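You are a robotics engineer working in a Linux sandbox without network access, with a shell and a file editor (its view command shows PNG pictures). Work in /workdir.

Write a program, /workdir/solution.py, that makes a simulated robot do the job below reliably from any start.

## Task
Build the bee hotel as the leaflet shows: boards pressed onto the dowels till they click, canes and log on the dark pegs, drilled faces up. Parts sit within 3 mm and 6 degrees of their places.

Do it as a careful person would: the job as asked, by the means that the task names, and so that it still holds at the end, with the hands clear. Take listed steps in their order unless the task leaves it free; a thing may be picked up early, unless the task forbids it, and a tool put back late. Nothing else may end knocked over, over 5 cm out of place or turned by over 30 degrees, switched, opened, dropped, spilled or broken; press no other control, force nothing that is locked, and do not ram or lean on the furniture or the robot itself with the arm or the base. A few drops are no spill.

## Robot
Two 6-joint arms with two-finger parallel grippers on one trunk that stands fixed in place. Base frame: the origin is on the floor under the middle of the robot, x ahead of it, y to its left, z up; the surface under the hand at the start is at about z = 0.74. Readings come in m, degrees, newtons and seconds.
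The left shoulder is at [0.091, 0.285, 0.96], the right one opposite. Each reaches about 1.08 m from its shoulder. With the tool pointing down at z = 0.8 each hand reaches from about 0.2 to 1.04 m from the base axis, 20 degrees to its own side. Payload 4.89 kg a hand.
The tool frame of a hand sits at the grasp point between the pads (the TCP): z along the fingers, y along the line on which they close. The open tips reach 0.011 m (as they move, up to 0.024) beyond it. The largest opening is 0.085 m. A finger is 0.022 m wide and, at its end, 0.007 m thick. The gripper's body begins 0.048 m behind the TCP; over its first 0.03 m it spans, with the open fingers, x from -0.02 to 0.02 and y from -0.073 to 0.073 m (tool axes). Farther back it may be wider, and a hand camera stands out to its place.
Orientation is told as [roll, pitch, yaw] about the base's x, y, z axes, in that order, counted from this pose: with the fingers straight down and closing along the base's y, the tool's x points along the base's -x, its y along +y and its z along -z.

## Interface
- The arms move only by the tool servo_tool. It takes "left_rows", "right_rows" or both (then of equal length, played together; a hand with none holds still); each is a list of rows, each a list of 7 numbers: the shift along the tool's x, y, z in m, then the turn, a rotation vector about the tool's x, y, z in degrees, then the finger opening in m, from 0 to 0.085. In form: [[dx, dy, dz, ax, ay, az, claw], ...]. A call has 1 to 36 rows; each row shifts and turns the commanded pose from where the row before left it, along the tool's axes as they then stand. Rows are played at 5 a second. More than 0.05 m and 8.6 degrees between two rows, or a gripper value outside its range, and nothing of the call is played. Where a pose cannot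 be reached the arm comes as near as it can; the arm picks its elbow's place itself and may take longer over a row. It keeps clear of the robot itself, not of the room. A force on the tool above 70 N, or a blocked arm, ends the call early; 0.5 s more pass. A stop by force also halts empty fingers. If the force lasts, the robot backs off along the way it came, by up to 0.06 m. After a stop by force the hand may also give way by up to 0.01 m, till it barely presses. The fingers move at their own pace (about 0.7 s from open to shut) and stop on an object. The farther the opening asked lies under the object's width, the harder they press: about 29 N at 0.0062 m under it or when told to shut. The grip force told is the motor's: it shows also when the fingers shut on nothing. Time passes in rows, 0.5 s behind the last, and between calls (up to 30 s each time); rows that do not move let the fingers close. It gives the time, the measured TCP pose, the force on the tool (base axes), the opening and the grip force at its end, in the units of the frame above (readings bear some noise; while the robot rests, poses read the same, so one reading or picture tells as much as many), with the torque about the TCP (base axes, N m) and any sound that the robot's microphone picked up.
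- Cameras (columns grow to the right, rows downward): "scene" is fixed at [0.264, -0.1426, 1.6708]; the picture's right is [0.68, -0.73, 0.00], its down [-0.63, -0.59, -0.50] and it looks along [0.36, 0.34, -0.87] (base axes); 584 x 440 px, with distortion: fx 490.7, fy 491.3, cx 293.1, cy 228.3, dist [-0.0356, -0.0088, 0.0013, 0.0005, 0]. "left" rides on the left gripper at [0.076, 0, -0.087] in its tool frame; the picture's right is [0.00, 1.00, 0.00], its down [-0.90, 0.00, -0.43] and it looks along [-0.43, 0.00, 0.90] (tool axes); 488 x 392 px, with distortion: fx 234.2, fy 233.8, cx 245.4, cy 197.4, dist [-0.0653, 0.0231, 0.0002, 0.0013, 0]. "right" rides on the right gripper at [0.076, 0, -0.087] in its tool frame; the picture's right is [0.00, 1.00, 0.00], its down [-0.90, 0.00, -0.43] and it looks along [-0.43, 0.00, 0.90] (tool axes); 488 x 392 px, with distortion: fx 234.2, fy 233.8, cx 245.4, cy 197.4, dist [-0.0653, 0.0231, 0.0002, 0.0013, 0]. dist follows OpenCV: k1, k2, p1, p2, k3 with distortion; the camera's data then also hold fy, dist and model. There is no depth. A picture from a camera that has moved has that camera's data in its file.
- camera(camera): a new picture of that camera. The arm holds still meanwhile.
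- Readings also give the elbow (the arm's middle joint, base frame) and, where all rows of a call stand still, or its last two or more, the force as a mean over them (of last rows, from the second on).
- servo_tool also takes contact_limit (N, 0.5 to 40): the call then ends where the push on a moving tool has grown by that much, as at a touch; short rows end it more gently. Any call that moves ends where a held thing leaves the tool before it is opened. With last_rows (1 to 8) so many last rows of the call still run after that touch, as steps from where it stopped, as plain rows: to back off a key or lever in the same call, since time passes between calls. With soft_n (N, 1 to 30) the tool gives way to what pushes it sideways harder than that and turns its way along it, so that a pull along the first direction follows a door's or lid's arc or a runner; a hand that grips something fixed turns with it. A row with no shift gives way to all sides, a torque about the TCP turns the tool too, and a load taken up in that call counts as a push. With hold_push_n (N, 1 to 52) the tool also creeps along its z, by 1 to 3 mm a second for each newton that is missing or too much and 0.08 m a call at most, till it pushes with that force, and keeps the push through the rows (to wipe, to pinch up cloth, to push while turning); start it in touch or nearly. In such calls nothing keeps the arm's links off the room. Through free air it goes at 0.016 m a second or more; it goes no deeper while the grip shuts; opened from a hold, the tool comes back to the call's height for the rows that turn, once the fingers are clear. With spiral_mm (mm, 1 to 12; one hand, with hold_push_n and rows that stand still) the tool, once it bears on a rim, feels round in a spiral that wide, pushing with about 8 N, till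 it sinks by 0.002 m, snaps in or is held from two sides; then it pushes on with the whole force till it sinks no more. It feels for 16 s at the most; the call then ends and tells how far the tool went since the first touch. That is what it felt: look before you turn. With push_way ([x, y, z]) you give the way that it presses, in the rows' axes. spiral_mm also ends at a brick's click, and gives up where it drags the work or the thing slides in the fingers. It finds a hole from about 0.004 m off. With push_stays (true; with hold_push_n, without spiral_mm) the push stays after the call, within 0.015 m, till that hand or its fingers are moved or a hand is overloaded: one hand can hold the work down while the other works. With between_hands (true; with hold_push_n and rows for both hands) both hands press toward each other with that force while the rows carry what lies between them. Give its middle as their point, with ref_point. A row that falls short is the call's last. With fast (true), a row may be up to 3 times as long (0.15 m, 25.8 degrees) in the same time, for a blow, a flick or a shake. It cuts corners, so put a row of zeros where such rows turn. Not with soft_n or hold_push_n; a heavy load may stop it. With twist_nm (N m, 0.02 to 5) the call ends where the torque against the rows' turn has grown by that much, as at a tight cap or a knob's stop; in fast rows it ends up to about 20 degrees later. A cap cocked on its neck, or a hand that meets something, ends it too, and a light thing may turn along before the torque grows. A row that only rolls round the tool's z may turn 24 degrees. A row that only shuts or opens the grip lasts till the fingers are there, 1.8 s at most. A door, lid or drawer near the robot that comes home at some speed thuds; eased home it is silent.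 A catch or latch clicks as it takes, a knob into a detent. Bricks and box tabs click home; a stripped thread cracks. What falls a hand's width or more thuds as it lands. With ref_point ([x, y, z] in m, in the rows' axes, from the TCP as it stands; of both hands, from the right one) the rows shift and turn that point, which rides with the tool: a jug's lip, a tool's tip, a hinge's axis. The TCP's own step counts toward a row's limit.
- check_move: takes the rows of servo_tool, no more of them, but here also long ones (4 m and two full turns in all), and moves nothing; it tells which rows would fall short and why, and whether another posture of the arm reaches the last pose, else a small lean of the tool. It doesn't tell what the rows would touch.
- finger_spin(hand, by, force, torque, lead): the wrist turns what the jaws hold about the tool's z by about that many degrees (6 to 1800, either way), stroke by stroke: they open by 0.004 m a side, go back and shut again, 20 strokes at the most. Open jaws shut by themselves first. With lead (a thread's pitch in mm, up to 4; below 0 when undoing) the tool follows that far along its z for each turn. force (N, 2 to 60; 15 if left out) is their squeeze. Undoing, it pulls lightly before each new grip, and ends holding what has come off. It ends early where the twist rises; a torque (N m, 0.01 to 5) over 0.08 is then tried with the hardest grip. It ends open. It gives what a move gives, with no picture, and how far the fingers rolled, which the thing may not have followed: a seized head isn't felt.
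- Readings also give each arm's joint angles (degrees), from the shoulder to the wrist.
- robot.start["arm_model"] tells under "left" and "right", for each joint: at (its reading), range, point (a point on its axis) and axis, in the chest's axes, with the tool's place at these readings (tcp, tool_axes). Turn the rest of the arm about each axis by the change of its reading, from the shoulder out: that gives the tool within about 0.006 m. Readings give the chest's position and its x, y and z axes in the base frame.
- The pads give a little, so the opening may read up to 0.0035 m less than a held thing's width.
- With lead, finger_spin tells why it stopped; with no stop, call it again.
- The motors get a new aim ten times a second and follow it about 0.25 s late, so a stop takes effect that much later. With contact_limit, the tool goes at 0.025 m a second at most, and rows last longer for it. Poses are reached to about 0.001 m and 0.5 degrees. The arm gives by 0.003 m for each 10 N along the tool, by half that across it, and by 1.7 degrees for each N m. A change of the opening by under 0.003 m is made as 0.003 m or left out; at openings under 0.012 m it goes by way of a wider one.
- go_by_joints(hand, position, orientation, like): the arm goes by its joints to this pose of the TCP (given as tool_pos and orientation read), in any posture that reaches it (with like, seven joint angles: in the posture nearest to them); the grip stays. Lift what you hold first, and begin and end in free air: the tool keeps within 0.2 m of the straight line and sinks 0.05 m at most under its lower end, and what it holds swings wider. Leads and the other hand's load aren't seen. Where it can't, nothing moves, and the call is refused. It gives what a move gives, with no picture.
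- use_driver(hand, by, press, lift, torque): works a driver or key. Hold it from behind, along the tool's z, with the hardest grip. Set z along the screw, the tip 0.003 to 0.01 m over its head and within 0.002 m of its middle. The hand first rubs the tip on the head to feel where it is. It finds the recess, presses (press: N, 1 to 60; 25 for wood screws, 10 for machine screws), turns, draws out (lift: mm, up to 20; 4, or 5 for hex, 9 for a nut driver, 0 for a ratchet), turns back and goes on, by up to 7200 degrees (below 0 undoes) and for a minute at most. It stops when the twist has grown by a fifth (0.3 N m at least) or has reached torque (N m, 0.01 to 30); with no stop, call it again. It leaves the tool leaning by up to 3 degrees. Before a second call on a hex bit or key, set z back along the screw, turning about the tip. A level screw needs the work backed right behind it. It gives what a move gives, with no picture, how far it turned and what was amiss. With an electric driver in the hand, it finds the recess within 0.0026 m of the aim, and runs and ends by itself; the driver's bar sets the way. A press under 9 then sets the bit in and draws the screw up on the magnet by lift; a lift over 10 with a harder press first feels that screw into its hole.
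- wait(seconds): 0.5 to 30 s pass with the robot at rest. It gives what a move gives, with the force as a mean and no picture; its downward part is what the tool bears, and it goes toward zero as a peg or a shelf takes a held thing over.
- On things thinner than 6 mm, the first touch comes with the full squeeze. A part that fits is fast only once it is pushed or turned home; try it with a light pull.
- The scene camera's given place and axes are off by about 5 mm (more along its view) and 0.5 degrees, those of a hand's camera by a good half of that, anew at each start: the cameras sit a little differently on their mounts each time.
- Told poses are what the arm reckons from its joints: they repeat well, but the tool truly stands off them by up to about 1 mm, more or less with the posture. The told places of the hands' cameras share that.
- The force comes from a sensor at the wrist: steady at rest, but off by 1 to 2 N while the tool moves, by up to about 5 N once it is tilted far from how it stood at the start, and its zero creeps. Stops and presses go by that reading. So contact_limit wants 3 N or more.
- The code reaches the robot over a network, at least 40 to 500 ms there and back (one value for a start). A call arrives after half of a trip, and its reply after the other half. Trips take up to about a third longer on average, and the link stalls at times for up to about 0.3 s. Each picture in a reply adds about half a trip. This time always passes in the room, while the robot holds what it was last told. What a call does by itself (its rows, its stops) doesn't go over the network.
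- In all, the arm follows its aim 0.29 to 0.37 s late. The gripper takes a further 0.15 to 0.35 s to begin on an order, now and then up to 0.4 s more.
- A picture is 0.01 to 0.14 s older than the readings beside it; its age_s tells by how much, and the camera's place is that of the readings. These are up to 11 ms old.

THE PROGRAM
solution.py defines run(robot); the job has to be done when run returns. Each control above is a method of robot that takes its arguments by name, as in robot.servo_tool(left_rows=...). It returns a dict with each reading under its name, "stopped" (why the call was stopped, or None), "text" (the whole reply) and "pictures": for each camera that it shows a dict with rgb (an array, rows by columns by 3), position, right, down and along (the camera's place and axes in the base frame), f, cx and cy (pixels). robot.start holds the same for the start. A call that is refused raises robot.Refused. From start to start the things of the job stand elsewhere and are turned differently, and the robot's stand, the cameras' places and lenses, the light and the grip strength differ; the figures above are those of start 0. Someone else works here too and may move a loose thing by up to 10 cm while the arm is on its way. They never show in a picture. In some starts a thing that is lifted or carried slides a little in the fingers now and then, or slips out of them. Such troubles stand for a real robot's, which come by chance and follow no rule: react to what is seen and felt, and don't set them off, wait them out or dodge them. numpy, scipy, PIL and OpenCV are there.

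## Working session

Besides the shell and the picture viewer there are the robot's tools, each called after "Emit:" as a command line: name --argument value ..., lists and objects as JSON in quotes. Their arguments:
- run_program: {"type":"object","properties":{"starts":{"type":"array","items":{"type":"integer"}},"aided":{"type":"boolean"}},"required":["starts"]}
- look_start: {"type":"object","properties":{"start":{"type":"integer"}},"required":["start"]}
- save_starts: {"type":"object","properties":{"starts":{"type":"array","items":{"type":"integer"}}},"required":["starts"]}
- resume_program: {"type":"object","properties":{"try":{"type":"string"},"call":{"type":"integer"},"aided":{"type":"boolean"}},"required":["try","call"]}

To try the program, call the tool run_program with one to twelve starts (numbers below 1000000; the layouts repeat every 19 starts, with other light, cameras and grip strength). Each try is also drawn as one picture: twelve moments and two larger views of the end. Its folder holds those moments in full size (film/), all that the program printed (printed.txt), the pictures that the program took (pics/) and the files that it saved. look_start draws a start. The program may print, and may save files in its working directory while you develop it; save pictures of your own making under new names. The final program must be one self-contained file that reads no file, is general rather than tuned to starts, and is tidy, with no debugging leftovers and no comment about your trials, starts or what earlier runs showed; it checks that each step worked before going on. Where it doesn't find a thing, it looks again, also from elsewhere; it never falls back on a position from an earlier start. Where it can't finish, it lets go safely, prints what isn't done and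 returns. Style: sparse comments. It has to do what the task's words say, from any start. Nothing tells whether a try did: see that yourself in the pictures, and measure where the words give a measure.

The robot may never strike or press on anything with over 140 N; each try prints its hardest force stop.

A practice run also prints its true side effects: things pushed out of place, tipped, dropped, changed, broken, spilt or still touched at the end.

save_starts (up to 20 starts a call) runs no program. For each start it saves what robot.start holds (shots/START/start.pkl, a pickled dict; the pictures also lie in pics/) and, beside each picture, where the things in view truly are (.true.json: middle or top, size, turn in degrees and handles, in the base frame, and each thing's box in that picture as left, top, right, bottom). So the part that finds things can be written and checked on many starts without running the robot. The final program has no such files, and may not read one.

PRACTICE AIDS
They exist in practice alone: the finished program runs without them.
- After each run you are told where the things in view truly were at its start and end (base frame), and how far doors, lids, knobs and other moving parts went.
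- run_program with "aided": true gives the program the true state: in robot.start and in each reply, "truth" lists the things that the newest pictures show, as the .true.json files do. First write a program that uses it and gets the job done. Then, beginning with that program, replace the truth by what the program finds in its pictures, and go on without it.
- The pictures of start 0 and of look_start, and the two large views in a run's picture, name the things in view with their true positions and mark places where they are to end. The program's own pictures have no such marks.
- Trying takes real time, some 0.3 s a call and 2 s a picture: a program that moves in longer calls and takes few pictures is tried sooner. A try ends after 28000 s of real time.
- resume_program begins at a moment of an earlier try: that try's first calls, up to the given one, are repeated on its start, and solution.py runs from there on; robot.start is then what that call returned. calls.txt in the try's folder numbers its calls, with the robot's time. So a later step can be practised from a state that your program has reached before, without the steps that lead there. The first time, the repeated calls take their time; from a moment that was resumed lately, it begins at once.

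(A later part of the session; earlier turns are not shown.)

```bash
cd /workdir && ls && wc -l src/*.py dev.py && cat src/a_geom.py src/b_view.py
```

```text
acc.py
acc2.py
base.py
build.sh
cam.py
core.py
dev.py
ds.py
exp1.py
exp10.py
exp2.py
exp3.py
exp4.py
exp5.py
exp6.py
exp7.py
exp8.py
exp9.py
lib.py
mont.py
pics
res.sh
runs
shots
solution.py
src
src_v1
start0
summ.py
t1.py
t10.py
t11.py
t12.py
t13.py
t14.py
t15.py
t16.py
t17.py
t2.py
t3.py
t4.py
t5.py
t6.py
t7.py
t8.py
t9.py
tmp
truth.py
  307 src/a_geom.py
  149 src/b_view.py
  138 src/c_detect.py
  174 src/d_arm.py
  455 src/e_job.py
   71 dev.py
 1294 total
"""Builds the bee hotel in the leaflet's order, finding every part with the hand cameras."""
import collections
import copy
import functools
import itertools

import cv2
import numpy as np
from scipy.spatial.transform import Rotation

# ---------------------------------------------------------------- poses

MM = 0.001
TABLE = 0.74
UP = np.array([0.0, 0.0, 1.0])
DOWN = np.diag([-1.0, 1.0, -1.0])


def pose(p=(0, 0, 0), R=None):
    T = np.eye(4)
    T[:3, 3] = p
    if R is not None:
        T[:3, :3] = R
    return T


def turn(axes, degrees):
    return Rotation.from_euler(axes, degrees, degrees=True).as_matrix()


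def flat(x, y, z, degrees=0.0):
    return pose((x, y, z), turn("z", degrees))


def nudge(v):
    return pose(v[:3], Rotation.from_rotvec(v[3:]).as_matrix())


def twist(T):
    return np.r_[T[:3, 3], Rotation.from_matrix(T[:3, :3]).as_rotvec()]


def inv(T):
    return pose(-T[:3, :3].T @ T[:3, 3], T[:3, :3].T)


def apply(T, P):
    return np.asarray(P, float) @ T[:3, :3].T + T[:3, 3]


def shifted(T, v):
    return pose(v) @ T


def raised(T, dz):
    return shifted(T, dz * UP)


def unit(v):
    return v / np.maximum(np.linalg.norm(v, axis=-1, keepdims=True), 1e-12)


def heading(v):
    return np.degrees(np.arctan2(v[1], v[0]))


def wrap(degrees, period=360):
    return (degrees + period / 2) % period - period / 2


def angle(a, b):
    return np.degrees(np.arccos(np.clip(unit(a) @ unit(b), -1, 1)))


# ---------------------------------------------------------------- shapes


class Solid:
    """A prism over an anticlockwise outline; levels are (height, scale) pairs. Given in mm."""

    def __init__(self, outline, levels, smooth=False, axes=np.eye(3)):
        outline = np.asarray(outline, float)
        n, m, middle = len(outline), len(levels), outline.mean(0)
        rings = [np.c_[middle + (outline - middle) * k, np.full(n, z)] for z, k in levels]
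        V = np.concatenate(rings) * MM
        i = np.arange(n)
        j = (i + 1) % n
        sides = [unit(np.cross(V[k * n + j] - V[k * n + i], V[k * n + n + i] - V[k * n + i])) for k in range(m - 1)]
        normals = np.r_[np.concatenate(sides), [-UP, UP]]
        self.depths = (normals * np.r_[V[:-n], V[[0, -1]]]).sum(1)
        self.normals, self.corners = normals @ axes.T, V @ axes.T
        foot, top = np.full(n, len(normals) - 2), np.full(n, len(normals) - 1)
        edges = []
        for k in range(m):
            below, above = (k * n - n + i if k else foot), (k * n + i if k < m - 1 else top)
            edges.append(np.c_[k * n + i, k * n + j, below, above, np.full(n, 0 < k < m - 1)])
            if k < m - 1:
                edges.append(np.c_[k * n + j, k * n + n + j, k * n + i, k * n + j, np.full(n, smooth)])
        self.edges = np.concatenate(edges)
        self.middle = self.corners.mean(0)
        self.radius = np.linalg.norm(self.corners - self.middle, axis=1).max()

    def moved(self, T):
        new = copy.copy(self)
        new.normals, new.corners, new.middle = self.normals @ T[:3, :3].T, apply(T, self.corners), apply(T, self.middle)
        new.depths = self.depths + new.normals @ T[:3, 3]
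        return new

    def hit(self, eye, rays, grow):
        """How far along each ray from the eye the solid begins; inf where it is missed."""
        out = np.full(len(rays), np.inf)
        along = (rays @ (self.middle - eye) / (rays * rays).sum(1)).clip(0)
        miss = np.linalg.norm(eye + rays * along[:, None] - self.middle, axis=1)
        near = np.flatnonzero(miss < self.radius + 2 * abs(grow))
        if len(near):
            slope = rays[near] @ self.normals.T
            slope[np.abs(slope) < 1e-12] = 1e-12
            t = (self.depths + grow - self.normals @ eye) / slope
            enter, leave = np.where(slope < 0, t, 0).max(1).clip(0), np.where(slope > 0, t, np.inf).min(1)
            out[near] = np.where(enter < leave, enter, np.inf)
        return out


class Shape:
    """Solids, and drilled holes that show only as outlines."""

    def __init__(self, solids, holes=()):
        self.solids, self.holes = list(solids), list(holes)
        ends, planes, soft = [], [], []
        for solid in self.solids + self.holes:
            e = solid.edges
            if solid in self.holes:
                e = e[e[:, 3] == len(solid.normals) - 1][:, [0, 1, 3, 3, 4]]
            ends.append(solid.corners[e[:, :2]])
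            planes.append(np.c_[solid.normals, solid.depths][e[:, 2:4]])
            soft.append(e[:, 4] > 0)
        self.ends, self.planes, self.soft = map(np.concatenate, (ends, planes, soft))
        self.corners = np.concatenate([s.corners for s in self.solids])
        self.middle = (self.corners.min(0) + self.corners.max(0)) / 2
        self.radius = np.linalg.norm(self.corners - self.middle, axis=1).max()
        self.wire = self.along(np.ones(len(self.ends), bool), 4 * MM)[0]

    def joined(self, other, T):
        return Shape(self.solids + [s.moved(T) for s in other.solids], self.holes + [s.moved(T) for s in other.holes])

    def along(self, chosen, step):
        a, d = self.ends[chosen, 0], self.ends[chosen, 1] - self.ends[chosen, 0]
        length = np.linalg.norm(d, axis=1)
        end = np.cumsum(length)
        s = np.arange(step / 2, length.sum(), step)
        k = np.searchsorted(end, s).clip(0, len(end) - 1)
        return a[k] + d[k] * (1 - (end[k] - s) / length[k])[:, None], unit(d[k])

    def outline(self, eye, step):
        """Points and directions along the edges that face the eye."""
        front = self.planes[..., :3] @ eye > self.planes[..., 3]
        return self.along(np.where(self.soft, front[:, 0] ^ front[:, 1], front.any(1)), step)

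    def hit(self, eye, rays, grow=0.0):
        return np.min([s.hit(eye, rays, grow) for s in self.solids], axis=0)

    def distance(self, P):
        return min((P @ s.normals.T - s.depths).max(1).min() for s in self.solids)


def gap(a, Ta, b, Tb, enough=0.03):
    """About the least distance between two shapes, up to enough; below 0 where they overlap."""
    T = inv(Ta) @ Tb
    least = enough
    for one, other, into in ((a, b, T), (b, a, inv(T))):
        P = apply(into, other.wire)
        P = P[np.linalg.norm(P - one.middle, axis=1) < one.radius + enough]
        if not len(P):
            break
        least = min(least, one.distance(P))
    return least


def box(lx, ly, z0, z1, x=0, y=0, degrees=0):
    outline = np.array([[-1, -1], [1, -1], [1, 1], [-1, 1]]) * [lx / 2, ly / 2]
    return Solid(outline @ turn("z", degrees)[:2, :2].T + [x, y], [(z0, 1), (z1, 1)])


def rod(diameter, levels, x=0, y=0, n=12):
    a = np.arange(n) * 2 * np.pi / n
    r = diameter / 2 / np.cos(np.pi / n) ** 0.6
    return Solid(np.c_[x + r * np.cos(a), y + r * np.sin(a)], levels, smooth=True)


def hole(diameter, x=0, y=0):
    return rod(diameter, [(84.9, 1), (85.1, 1)], x, y)


def tip(opening):
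    """How far the finger tips reach beyond the TCP."""
    return 0.024 - 0.057 * (1 - np.sqrt(1 - ((opening / 2 - 0.006) / 0.057) ** 2))


@functools.lru_cache(None)
def gripper(opening_mm, whole=False):
    h, t = opening_mm / 2, tip(opening_mm * MM) / MM
    across = np.array([[0, 0, 1.0], [1, 0, 0], [0, 1, 0]])
    profiles = [
        ([(h, t - 41), (h + 7, t - 41), (h + 7, t), (h, t)], 11),
        ([(h + 7, t - 45), (h + 14, t - 45), (h + 14, t - 7), (h + 7, t - 7)], 8),
        ([(h, t - 56), (h + 36, t - 56), (h + 33, t - 47), (h + 16, t - 40), (h, t - 40)], 14),
        ([(7, -100), (76, -100), (76, -78), (h + 36, t - 54), (h, t - 54), (7, -82)], 18),
    ]
    solids = [Solid(p, [(-w, 1), (w, 1)], axes=turn("z", a) @ across) for p, w in profiles for a in (0, 180)]
    solids.append(Solid([(-45, -100), (45, -100), (28, -54), (16, -48), (-16, -48), (-28, -54)], [(-22, 1), (22, 1)], axes=across))
    if whole:
        solids += [rod(90, [(-290, 1), (-85, 1)]), box(55, 40, -120, -72, x=73), box(28, 50, -130, -75, x=-42)]
    return Shape(solids)


# ---------------------------------------------------------------- the kit

SIZE = {
    "cane": (18, 18, 85),
    "log": (44, 44, 85),
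    "block": (47, 47, 85),
    "cross": (95, 12, 70),
    "side": (104, 12, 70),
    "roof": (100, 12, 100),
}
ROUND = ("cane", "log")
DOWEL_SPAN = {"cross": 28, "side": 38, "roof": 33}
PLATE = 0.012
PIN = 0.016


Step = collections.namedtuple("Step", "kind place depth along aside blind")


def part(kind, x, y, degrees=0, depth=28, along=0, aside=(0, 0), blind=False):
    """A place on the back board (mm, y toward the ridge), the grip for it, and the detour round its neighbours.

    At a blind place the neighbours keep the fingers too high to feel for the dowels.
    """
    return Step(kind, flat(x * MM, y * MM, 0, degrees), depth, along, np.r_[aside, 0] * MM, blind)


STEPS = (
    [part("cane", x, -8.5, aside=(3, 0)) for x in (-38, -19, 0, 19, 38)]
    + [part("cross", 0, -8.5 + 16 * s, depth=15, aside=(0, 3 * s), blind=True) for s in (-1, 1)]
    + [part("cross", 0, -84.5)]
    + [part("side", 54 * s, -38.5, 90, along=-14, aside=(3 * s, 0)) for s in (-1, 1)]
    + [part("block", 23.75 * s, -54.5, 45 - 45 * s, depth=20, aside=(3, 0)) for s in (-1, 1)]
    + [part("log", 0, 38.3, 90)]
    + [part("cane", 33.45 * s, 24.4, -28 * s, depth=18, aside=(2 * s, 2)) for s in (-1, 1)]
    + [part("roof", 39.95 * s, 42.5, -45 * s, depth=17, aside=(4 * s, 0)) for s in (-1, 1)]
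)


def make_shapes():
    tall = [(0, 1), (85, 1)]
    grid = itertools.product((-1, 0, 1), repeat=2)
    shapes = {kind: Shape([box(*SIZE[kind][:2], 0, SIZE[kind][2])]) for kind in DOWEL_SPAN}
    shapes["cane"] = Shape([rod(17, tall, n=16)], [hole(10)])
    shapes["log"] = Shape([rod(42.8, tall, n=24)], [hole(6.5)])
    shapes["block"] = Shape([box(47, 47, 0, 85)], [hole(6 if i * j else 8, 14 * i, 14 * j) for i, j in grid])
    eave = [(60, 14), (71.1, 2.9), (79.6, 11.4), (60, 31)]
    plate = [(60, -90.5), (60, 31), (0, 91), (-60, 31), (-60, -90.5)]
    solids = [box(12, 12, 0, 100, 0, 82.5, 45)]
    solids += [Solid(p, [(-12, 1), (0, 1)]) for p in (plate, eave, [(-x, y) for x, y in eave[::-1]])]
    for kind, T, *_ in STEPS:
        if kind in ROUND:
            solids.append(rod(9.7, [(0, 1), (12, 1), (16, 0.5)], *T[:2, 3] / MM))
        elif kind in DOWEL_SPAN:
            for s in (-1, 1):
                x, y, _ = apply(T, (s * DOWEL_SPAN[kind] * MM, 0, 0)) / MM
                solids.append(rod(6, [(0, 1), (12, 1), (14.5, 0.6)], x, y, 8))
    shapes["back"] = Shape(solids)
    return shapes


SHAPES = make_shapes()


class Thing:
    """A part at a pose; what lies under floor is hidden."""

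    def __init__(self, kind, T, floor=TABLE, shape=None):
        self.kind, self.T, self.floor, self.shape = kind, T, floor, shape or SHAPES[kind]

    @property
    def middle(self):
        return apply(self.T, self.shape.middle)

    @property
    def upright(self):
        return self.T[2, 2] > 0.9


def apart(shape, A, B):
    return np.linalg.norm(apply(A, shape.corners) - apply(B, shape.corners), axis=1).max()


def turns(kind):
    """The turns about its own upright that leave a part the same."""
    return [flat(0, 0, 0, a) for a in range(0, 360, 15 if kind in ROUND else 90 if kind == "block" else 180)]


def hold(kind, depth, along=0, lean=0):
    """The tool's pose in the frame of a thing that it holds by the top, closing along the thing's y. Given in mm."""
    _, width, height = SIZE[kind]
    return pose((along * MM, 0, (height - depth) * MM), turn("y", lean) @ DOWN) @ pose((0, 0, -tip(width * MM)))

# ---------------------------------------------------------------- pictures

MOUNT = pose((0.076, 0, -0.087), turn("zy", [90, -25.42]))


class View:
    """A hand camera's picture, with that hand's pose and shape and the correction of the camera's mount."""

    def __init__(self, picture, tool, hand, fix):
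        self.tool, self.hand, self.fix = tool, hand, fix
        self.focal = np.array([picture["f"], picture.get("fy", picture["f"])])
        self.centre = np.array([picture["cx"], picture["cy"]])
        self.dist = np.array(picture.get("dist", np.zeros(5)), float)
        self.rgb = np.asarray(picture["rgb"], np.float32)[..., :3]
        self.size = np.array(self.rgb.shape[1::-1])

    @property
    def T(self):
        return self.tool @ MOUNT @ self.fix

    def project(self, P):
        T = self.T
        c = (P - T[:3, 3]) @ T[:3, :3]
        depth = np.maximum(c[..., 2], 1e-3)
        x, y = c[..., 0] / depth, c[..., 1] / depth
        r = np.minimum(x * x + y * y, 4)
        k1, k2, p1, p2, k3 = self.dist
        g = 1 + r * (k1 + r * (k2 + r * k3))
        uv = [x * g + 2 * p1 * x * y + p2 * (r + 2 * x * x), y * g + p1 * (r + 2 * y * y) + 2 * p2 * x * y]
        return np.stack(uv, -1) * self.focal + self.centre

    def sees(self, P, blockers=(), grow=0.5 * MM):
        """Which points are in the picture, and not behind the hand or a blocker."""
        uv = self.project(P)
        seen = ((uv > 3) & (uv < self.size - 4)).all(1)
        eye = self.T[:3, 3]
        for shape, T, by in [(self.hand, self.tool, 0.5 * MM)] + [(s, T, grow) for s, T in blockers]:
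            if seen.any():
                seen[seen] = shape.hit(apply(inv(T), eye), (P[seen] - eye) @ T[:3, :3], by) > 1
        return seen

    def edges(self, shape, T, blockers, floor, pixels=2.5):
        """The shape's visible edges as points and directions in its own frame."""
        eye = apply(inv(T), self.T[:3, 3])
        P, D = shape.outline(eye, pixels * np.linalg.norm(eye - shape.middle) / self.focal[0])
        W = apply(T, P)
        keep = (W[:, 2] > floor + 2 * MM) & self.sees(W, blockers)
        if keep.any():
            keep[keep] = shape.hit(eye, P[keep] - eye, -0.2 * MM) > 1
        return P[keep], D[keep]

    def match(self, W, directions, reach):
        """Looks across each edge point for a step in colour: normals, places along them, strengths, weights."""
        uv = self.project(W)
        tangent = self.project(W + 1e-4 * directions) - uv
        stretch = np.linalg.norm(tangent, axis=1) * np.linalg.norm(W - self.T[:3, 3], axis=1) / (1e-4 * self.focal[0])
        tangent = unit(tangent)
        normal = tangent[:, ::-1] * [1, -1]
        offsets = np.arange(-reach - 1.5, reach + 1.6, 0.5)
        line = uv[:, None] + offsets[:, None] * normal[:, None]
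        profile = sum(sample(self.rgb, line + k * tangent[:, None], cv2.INTER_CUBIC) for k in (-1, 0, 1)) / 3
        step = profile[:, 4:] - profile[:, :-4] + profile[:, 3:-1] - profile[:, 1:-3]
        g = np.linalg.norm(step, axis=2) / np.sqrt(profile[:, 2:-2].clip(0).sum(2) + 40)
        offsets = offsets[3:-3]
        peaks = (g[:, 1:-1] > g[:, :-2]) & (g[:, 1:-1] >= g[:, 2:])
        k = np.argmax(peaks * g[:, 1:-1] * np.exp(-((offsets / reach) ** 2)), 1)
        i = np.arange(len(k))
        a, b, c = g[i, k], g[i, k + 1], g[i, k + 2]
        found = peaks[i, k]
        offset = offsets[k] + 0.25 * (a - c) / np.minimum(a - 2 * b + c, -1e-6)
        return normal, (uv * normal).sum(1) + offset * found, found * np.clip((b - 0.4) / 1.2, 0, 1), stretch.clip(0, 1)

    def errors(self, W, normal, target):
        """Pixel errors across the edges, and their gradients by the points."""
        here = (self.project(W) * normal).sum(1)
        gradient = np.stack([(self.project(W + d) * normal).sum(1) - here for d in np.eye(3) * 1e-5], 1) / 1e-5
        return here - target, gradient


def sample(image, uv, mode=cv2.INTER_LINEAR):
    uv = uv.astype(np.float32)
    return cv2.remap(image, uv[..., 0], uv[..., 1], mode, borderMode=cv2.BORDER_REPLICATE)


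def freedom(mm, degrees):
    return np.r_[np.array(mm) * MM, np.radians(degrees)]


RESTING = freedom((30, 30, 0.5), (0.1, 0.1, 20))
HELD = freedom((1.5, 0.3, 3), (1.5, 1.5, 0.3))
SEATED = freedom((1.5, 1.5, 1), (2, 2, 1))
CAMERA = freedom((3, 3, 3), (0.4, 0.4, 0.4))


def levers(W, gradient, frame):
    return np.c_[gradient @ frame[:3, :3], np.cross(W - frame[:3, 3], gradient) @ frame[:3, :3]]


def fit(thing, views, others=(), free=RESTING, frame=None, reaches=(6, 4, 2.5, 1.5), calibrate=False):
    """Moves the thing's outline onto the edges in the views: its pose, and the share of edges that agree.

    free is the expected error along and about the axes of frame. With calibrate, the views' common
    camera correction is refined in place as well.
    """
    frame = pose(thing.middle) if frame is None else frame
    others = [o for o in others if o is not thing]
    spread = np.r_[free, CAMERA if calibrate else np.full(6, 1e-9)]
    if thing.kind in ROUND and thing.upright:
        spread[5] = 1e-9
    v = np.r_[np.zeros(6), twist(views[0].fix) if calibrate else np.zeros(6)]
    T, share = thing.T, 0.0
    for reach in reaches:
        found = []
        for view in views:
            P, D = view.edges(thing.shape, T, [(o.shape, o.T) for o in others], thing.floor)
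            if len(P):
                found.append((view, P, *view.match(apply(T, P), D @ T[:3, :3].T, reach)))
        if sum(len(f[1]) for f in found) < 12:
            return thing.T, 0.0
        normals, strength, length = (np.concatenate([f[k] for f in found]) for k in (2, 4, 5))
        for _ in range(4):
            errors, rows = [], []
            for view, P, normal, target, *_ in found:
                W = apply(T, P)
                error, gradient = view.errors(W, normal, target)
                errors.append(error)
                rows.append(np.c_[levers(W, gradient, frame), -levers(W, gradient, view.T)])
            error, J = np.concatenate(errors), np.concatenate(rows) * spread
            weight = strength * length / (1 + (error / (0.3 * reach)) ** 2) / (0.5 * reach) ** 2
            v -= spread * np.linalg.solve(J.T * weight @ J + np.eye(12), J.T @ (weight * error) + v / spread)
            T = frame @ nudge(v[:6]) @ inv(frame) @ thing.T
            if calibrate:
                views[0].fix[:] = nudge(v[6:])
        weights = length[:, None] * normals**2
        share = float(np.mean(strength * (np.abs(error) < 0.9) @ weights / (weights.sum(0) + 1e-9)))
    return T, share



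def refit(thing, views, others=()):
    """The best fit of a resting thing from several starts round its pose."""
    fits = []
    for x, y in itertools.product((0, -3, 3), repeat=2):
        start = Thing(thing.kind, shifted(thing.T, (x * MM, y * MM, 0)), thing.floor, thing.shape)
        fits.append(fit(start, views, [o for o in others if o is not thing]))
        if fits[-1][1] > 0.8:
            break
    return max(fits, key=lambda f: f[1])
```

```bash
cd /workdir && cat src/c_detect.py src/d_arm.py
```

```text
# ---------------------------------------------------------------- finding things

CELL = 1.5 * MM
BENCH = np.array([[0.42, -0.42], [1.14, 0.8]])
TONES = np.array([[0, 1, 0], [1, -1, 0], [0, -1, 1]], np.float32).T

# Brightness, redness and blueness against the table's, as logarithms.
COLOURS = {
    "cross": (0.55, -0.19, 0.13),
    "log": (0.62, -0.18, 0.13),
    "block": (0.47, -0.06, 0.01),
    "side": (0.17, -0.78, 0.72),
    "roof": (-0.69, 0.76, 0.21),
    "cane": (0.4, -0.16, -0.22),
}

# The height of each kind's foot where it is laid out, and the height up to which its rack hides it.
STORED = {"cane": (0.752, 0.752), "log": (TABLE, TABLE), "block": (TABLE, TABLE)}
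STORED.update({kind: (0.748, 0.772) for kind in DOWEL_SPAN})


def grid(area, z, cell):
    x, y = np.mgrid[area[0, 0]:area[1, 0]:cell, area[0, 1]:area[1, 1]:cell]
    return np.stack([x, y, np.full(x.shape, z)], -1)


@functools.lru_cache(16)
def tones(view):
    """The picture in colours relative to the table's, and a mask of what the hand leaves free."""
    P = grid(BENCH + [[0.1], [-0.12]], TABLE, 0.01).reshape(-1, 3)
    image = np.log(view.rgb + 4) @ TONES
    table = np.median(sample(image, view.project(P[view.sees(P)])[None])[0], 0)
    mask = np.ones(image.shape[:2], np.float32)
    for solid in view.hand.solids:
        P = solid.corners[solid.edges[:, :2]]
        P = (P[:, :1] + np.linspace(0, 1, 12)[:, None] * (P[:, 1:] - P[:, :1])).reshape(-1, 3)
        uv = view.project(apply(view.tool, P[apply(inv(MOUNT), P)[:, 2] > 0.02]))
        cv2.fillConvexPoly(mask, cv2.convexHull(uv.astype(np.int32)), 0)
    return image - table, cv2.erode(mask, np.ones((7, 7)), borderValue=0)


def likeness(image, colour):
    spread = np.array([0.4, 0.07, 0.07]) + np.array([0, 0.25, 0.25]) * np.hypot(*colour[1:])
    return np.exp(-0.5 * (((image - colour) / spread) ** 2).sum(-1)).astype(np.float32)


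def level(view, area, z):
    """The view's tones laid onto a level plane, and how well it sees each cell."""
    P = grid(area, z, CELL)
    image, mask = tones(view)
    uv = view.project(P).astype(np.float32)
    nearness = (0.35 / np.linalg.norm(P - view.T[:3, 3], axis=2)).astype(np.float32)
    return sample(image, uv), cv2.remap(mask, uv, None, cv2.INTER_NEAREST) * nearness**3


def evidence(views, area, z, colour):
    """Maps over a level plane, as means of the views: edge directions at doubled angles, and likeness in colour."""
    total, weights = 0, 0.1
    for view in views:
        image, weight = level(view, area, z)
        gx, gy = (cv2.Sobel(image, -1, *d) * [1, 2, 2] / 8 for d in ((0, 1), (1, 0)))
        xx, xy, yy = (gx * gx).sum(2), (gx * gy).sum(2), (gy * gy).sum(2)
        scale = xx + yy + 0.07**2
        total = total + weight * np.stack([(xx - yy) / scale, 2 * xy / scale, likeness(image, colour)])
        weights = weights + weight
    return [cv2.GaussianBlur(m.astype(np.float32), (0, 0), 0.7) for m in total / weights]


def candidates(thing, colour, views, area, count):
    """The poses, moved and turned on the level, whose outline from above fits the views best.

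    The colour is that of the top of the thing's first solid.
    """
    shape, first = thing.shape, thing.shape.solids[0]
    rest = shifted(thing.T, -apply(thing.T, first.middle) * [1, 1, 0])
    eye = apply(inv(rest), 50 * UP)
    P, D = shape.outline(eye, MM)
    on = np.flatnonzero((shape.hit(eye, P - eye, -0.2 * MM) > 1) & (np.abs(D @ rest[2, :3]) < 0.1))
    on = on[:: len(on) // (60 if len(shape.solids) == 1 else 120) + 1]
    P, D = apply(rest, P[on]), D[on] @ rest[:3, :3].T
    across, heights = 2 * np.arctan2(D[:, 0], -D[:, 1]), np.round(P[:, 2] / MM)
    levels = [(heights == z, evidence(views, area, z * MM, colour)) for z in set(heights) if np.mean(heights == z) > 0.1]
    z = apply(rest, first.corners)[:, 2].max()
    face = grid(np.array([[-1, -1], [1, 1]]) * first.radius, z - 3 * MM, CELL).reshape(-1, 3)
    face = face[np.isfinite(first.hit(eye, apply(inv(rest), face) - eye, -MM))]
    face = face[np.random.default_rng(0).permutation(len(face))[:40]]
    like = evidence(views, area, z, colour)[2]
    cells = np.flatnonzero(cv2.blur(like, (9, 9)) > 0.12)

    def around(image, cells, offsets):
        return image.take(cells[:, None] + np.round(offsets[:, :2] / CELL).astype(int) @ [image.shape[1], 1], mode="wrap")

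    span = 360 if thing.kind == "back" else 360 // len(turns(thing.kind)) if thing.upright else 180
    best, angles = np.zeros_like(like), np.zeros_like(like)
    for degrees in np.arange(0, span, 2 if thing.kind == "back" else 4):
        R, double = turn("z", degrees), across + 2 * np.radians(degrees)
        filled = around(like, cells, face @ R.T).mean(1)
        good = np.argsort(filled)[-6000:]
        at, edges = cells[good], 0
        for on, (cos, sin, _) in levels:
            edges += around(cos, at, P[on] @ R.T) @ np.cos(double[on]) + around(sin, at, P[on] @ R.T) @ np.sin(double[on])
        score = filled[good] * edges / sum(on.sum() for on, _ in levels)
        better = score > best.flat[at]
        best.flat[at[better]], angles.flat[at[better]] = score[better], degrees
    peaks = np.argwhere((best == cv2.dilate(best, np.ones((11, 11)))) & (best > 0.02))
    peaks = sorted(map(tuple, peaks), key=lambda p: -best[p])[:count]
    return [(float(best[p]), flat(*(area[0] + np.array(p) * CELL), 0, angles[p]) @ rest) for p in peaks]


def detect(kind, count, views, known, area=BENCH):
    """Up to count things of a kind, apart from the known ones."""
    foot, floor = STORED[kind]
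    rated = []
    for score, T in candidates(Thing(kind, pose(foot * UP)), COLOURS[kind], views, area, count + 3):
        thing = Thing(kind, T, floor)
        thing.T, share = fit(thing, views, known, reaches=(4, 3, 2))
        note("candidate", kind, show(thing.T), score, share)  #dev
        if share > 0.55 and score * share > 0.06:
            rated.append((score * share, thing))
    found = []
    for _, thing in sorted(rated, key=lambda r: -r[0]):
        if len(found) < count and all(gap(thing.shape, thing.T, o.shape, o.T) > -2 * MM for o in found + known):
            found.append(thing)
    return found


def clutter(views):
    """For each cell of the bench, how far it lies within (above 0) or from (below 0) anything that is not bare table."""
    bare, seen = 0, 0
    for view in views:
        image, weight = level(view, BENCH, TABLE)
        image = cv2.blur(image, (5, 5))
        bare = bare + weight * ((np.hypot(image[..., 1], image[..., 2]) < 0.11) & (np.abs(image[..., 0]) < 0.6))
        seen = seen + weight
    free = cv2.medianBlur(np.uint8(bare > 0.4 * seen + 0.02), 19)
    return CELL * (cv2.distanceTransform(1 - free, cv2.DIST_L2, 5) - cv2.distanceTransform(free, cv2.DIST_L2, 5))


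# ---------------------------------------------------------------- arms

OPEN = 0.085
CLEAR = 0.872
LANE = 0.78
LEAST_STEP = freedom((1, 1, 1), (0.5, 0.5, 0.5))

Load = collections.namedtuple("Load", "kind H")


class Trouble(Exception):
    """A step did not go as it should."""


def facing(yaw, lean=0):
    """The tool's axes with the camera behind it and the fingers leaning ahead, both along yaw."""
    return turn("yz", [-lean, yaw]) @ DOWN


class Arm:
    def __init__(self, robot, name):
        self.robot, self.name = robot, name
        self.side = 1 if name == "left" else -1
        self.rest = pose((0.45, 0.41 * self.side, 1.08), DOWN)
        self.fix = np.eye(4)
        self.claw, self.load, self.snaps = OPEN, None, 0
        self.read(robot.start)
        model = robot.start["arm_model"][name]
        chest = pose(robot.start["chest position"], np.array(robot.start["chest axes"]).T)
        points, across = np.array(model["point"]), np.array(model["axis"][1])
        in_plane = points - np.outer(points @ across, across)
        self.base = apply(chest, points[0])
        self.length = sum(np.linalg.norm(in_plane[b] - in_plane[a]) for a, b in ((1, 3), (3, 4)))
        self.offset = abs((points[5] - points[0]) @ across)
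        wrist = model["tcp"] - points[5]
        self.wrist, self.hand = abs(wrist @ model["axis"][5]), abs(wrist @ model["axis"][6])

    def read(self, reply):
        self.T = pose(reply[self.name + "_tool_pos"], turn("xyz", reply[self.name + "_orientation"]) @ DOWN)
        self.force = np.array(reply[self.name + "_ft_force"])
        self.opening = reply[self.name + "_finger_gap"]
        self.snaps += sum(line.startswith("heard") and ("snap" in line or "click" in line) for line in reply["text"].splitlines())
        log_reply(self, reply)  #dev

    def posture(self, T):
        """For a tool pose: the arm's spare length, its heading and the roll of its last joint."""
        w = T[:3, 3] - self.hand * T[:3, 2] - self.base
        swing = np.arctan2(w[1], w[0]) + self.side * np.arcsin(min(self.offset / np.hypot(w[0], w[1]), 1))
        across = np.array([-np.sin(swing), np.cos(swing), 0])
        ahead = unit(np.cross(T[:3, 2], across))
        spare = self.length - np.linalg.norm(w - self.wrist * ahead + self.side * self.offset * across)
        return spare, np.degrees(swing), np.degrees(np.arctan2(-ahead @ T[:3, 1], -ahead @ T[:3, 0]))

    def reaches(self, *poses, spare=0.012):
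        return all(p[0] > spare and abs(p[2]) < 160 for p in map(self.posture, poses))

    def split(self, T):
        """A pose as position, lean and a yaw that is unwound like the last joint."""
        axis = np.cross(-UP, T[:3, 2])
        lean = unit(axis) * np.radians(angle(-UP, T[:3, 2]))
        _, swing, roll = self.posture(T)
        yaw = heading(Rotation.from_rotvec(-lean).apply(-T[:3, 0]))
        return np.r_[T[:3, 3], lean, swing + roll + wrap(yaw - swing - roll)]

    def shape(self):
        hand = gripper(round(self.opening / MM))
        return hand.joined(SHAPES[self.load.kind], self.load.H) if self.load else hand

    def above(self, T):
        """The pose, raised till hand and load clear all that stands on the table."""
        return raised(T, max(CLEAR - apply(T, self.shape().corners)[:, 2].min(), 0))

    def play(self, rows, **options):
        rows = [[*map(float, row), self.claw] for row in rows]
        reply = self.robot.servo_tool(**{self.name + "_rows": rows}, **options)
        self.read(reply)
        if self.load and (self.opening < (SIZE[self.load.kind][1] - 4) * MM or "left the tool" in reply["text"]):
            kind, self.load = self.load.kind, None
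            raise Trouble(f"the {kind} left the {self.name} hand")
        return reply["stopped"]

    def move(self, *targets, pace=0.04, **options):
        """Goes straight from target to target in the servo's least steps. Returns why it stopped, if it did."""
        T, rows = self.T, []
        for start, target in zip((T, *targets), targets):
            a, b = self.split(start), self.split(target)
            degrees = np.degrees(np.linalg.norm(b[3:6] - a[3:6])) + abs(b[6] - a[6])
            n = int(np.ceil(max(np.linalg.norm(b[:3] - a[:3]) / pace, degrees / 7.5, 1)))
            steps = np.r_[0.35, 0.7, np.ones(n - 2), 0.7, 0.35] if n > 2 and pace > 0.01 else np.ones(n)
            for c in a + np.outer(np.cumsum(steps) / steps.sum(), b - a):
                aim = pose(c[:3], Rotation.from_rotvec(c[3:6]).as_matrix() @ turn("z", c[6]) @ DOWN)
                row = np.round(twist(inv(T) @ aim) / LEAST_STEP) * LEAST_STEP
                if row.any():
                    T = T @ nudge(row)
                    rows.append([*row[:3], *np.degrees(row[3:])])
        for first in range(0, len(rows), 36):
            stopped = self.play(rows[first:first + 36], **options)
            if stopped:
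                return stopped
        return None

    def go(self, *targets, **options):
        """A move that has to arrive."""
        stopped = self.move(*targets, **options)
        if stopped or np.linalg.norm(self.T[:3, 3] - targets[-1][:3, 3]) > 6 * MM:
            raise Trouble(f"the {self.name} hand did not get where it should: {stopped}")

    def fly(self, T):
        """Goes up and over to T; long ways and turns are made in front of the leaflet."""
        way = [self.above(self.T), T]
        if np.linalg.norm((T - self.T)[:2, 3]) > 0.08 or angle(T[:3, 0], self.T[:3, 0]) > 20:
            way[1:1] = [shifted(W, (min(LANE - W[0, 3], 0), 0, 0)) for W in way]
        self.go(*way)

    def lower(self, T):
        self.go(T, pace=0.01, contact_limit=5)

    def align(self, T, point):
        """Turns the tool as T, then brings a point of the tool's frame to where T has it."""
        self.go(T)
        for _ in range(8):
            error = apply(inv(self.T) @ T, point) - point
            if np.abs(error[:2]).max() < 0.35 * MM:
                return
            self.play([np.r_[error, 0, 0, 0]])

    def feel(self, depth, limit=5):
        """Goes down by depth at most. Returns whether it touched."""
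        return bool(self.move(raised(self.T, -depth), pace=0.004, contact_limit=limit))

    def push(self, force, **options):
        self.play(np.zeros((6, 6)), hold_push_n=force, **options)

    def grip(self, claw):
        self.claw = float(np.clip(claw, 0, OPEN))
        self.play(np.zeros((2, 6)))

    def release(self, by):
        self.load = None
        self.grip(self.opening + by)

    def look(self):
        self.read(self.robot.wait(seconds=0.5))
        return View(self.robot.camera(camera=self.name)["pictures"][self.name], self.T, self.shape(), self.fix)

    def gauge(self, view, anew=True):
        """Fits the load in a view. Takes its pose in the fingers anew, or tells whether it seems to have slid."""
        kind, H = self.load
        bare = copy.copy(view)
        bare.hand = gripper(round(self.opening / MM))
        pads, fits = view.tool @ pose((0, 0, 0.02)), []
        for down, pitch in itertools.product((0, 4, 8, 12), (0, -6, 6)):
            start = pads @ pose((0, 0, down * MM), turn("y", pitch)) @ inv(pads) @ view.tool @ H
            T, share = fit(Thing(kind, start), [bare], (), HELD, pads)
            fits.append((share - 0.005 * (down + 2 * abs(pitch)), inv(view.tool) @ T))
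        share, best = max(fits, key=lambda f: f[0])
        same = fit(Thing(kind, view.tool @ H), [bare], (), HELD / 3, pads, (2, 1.5))[1]
        note("load", "anew" * anew, tshow(inv(H) @ best), share, same, true_load(self, Thing(kind, view.tool @ H)))  #dev
        if anew and share > 0.5:
            self.load = Load(kind, best)
        return share > max(same + 0.1, 0.5) and apart(SHAPES[kind], H, best) > 2.5 * MM

    def viewpoint(self, P, yaw, distance, lean=0):
        """A pose with P in the free part of the picture; the tool leans further ahead where that is needed to reach."""
        yaw += heading(P - self.base)
        for lean in range(lean, 45, 5):
            R = facing(yaw, lean)
            ray = R @ MOUNT[:3, :3] @ unit(np.array([0, -0.35 if self.load else -0.15, 1]))
            T = self.above(pose(P - distance * ray - R @ MOUNT[:3, 3], R))
            if self.reaches(T, spare=0.03):
                return T
        return None
```

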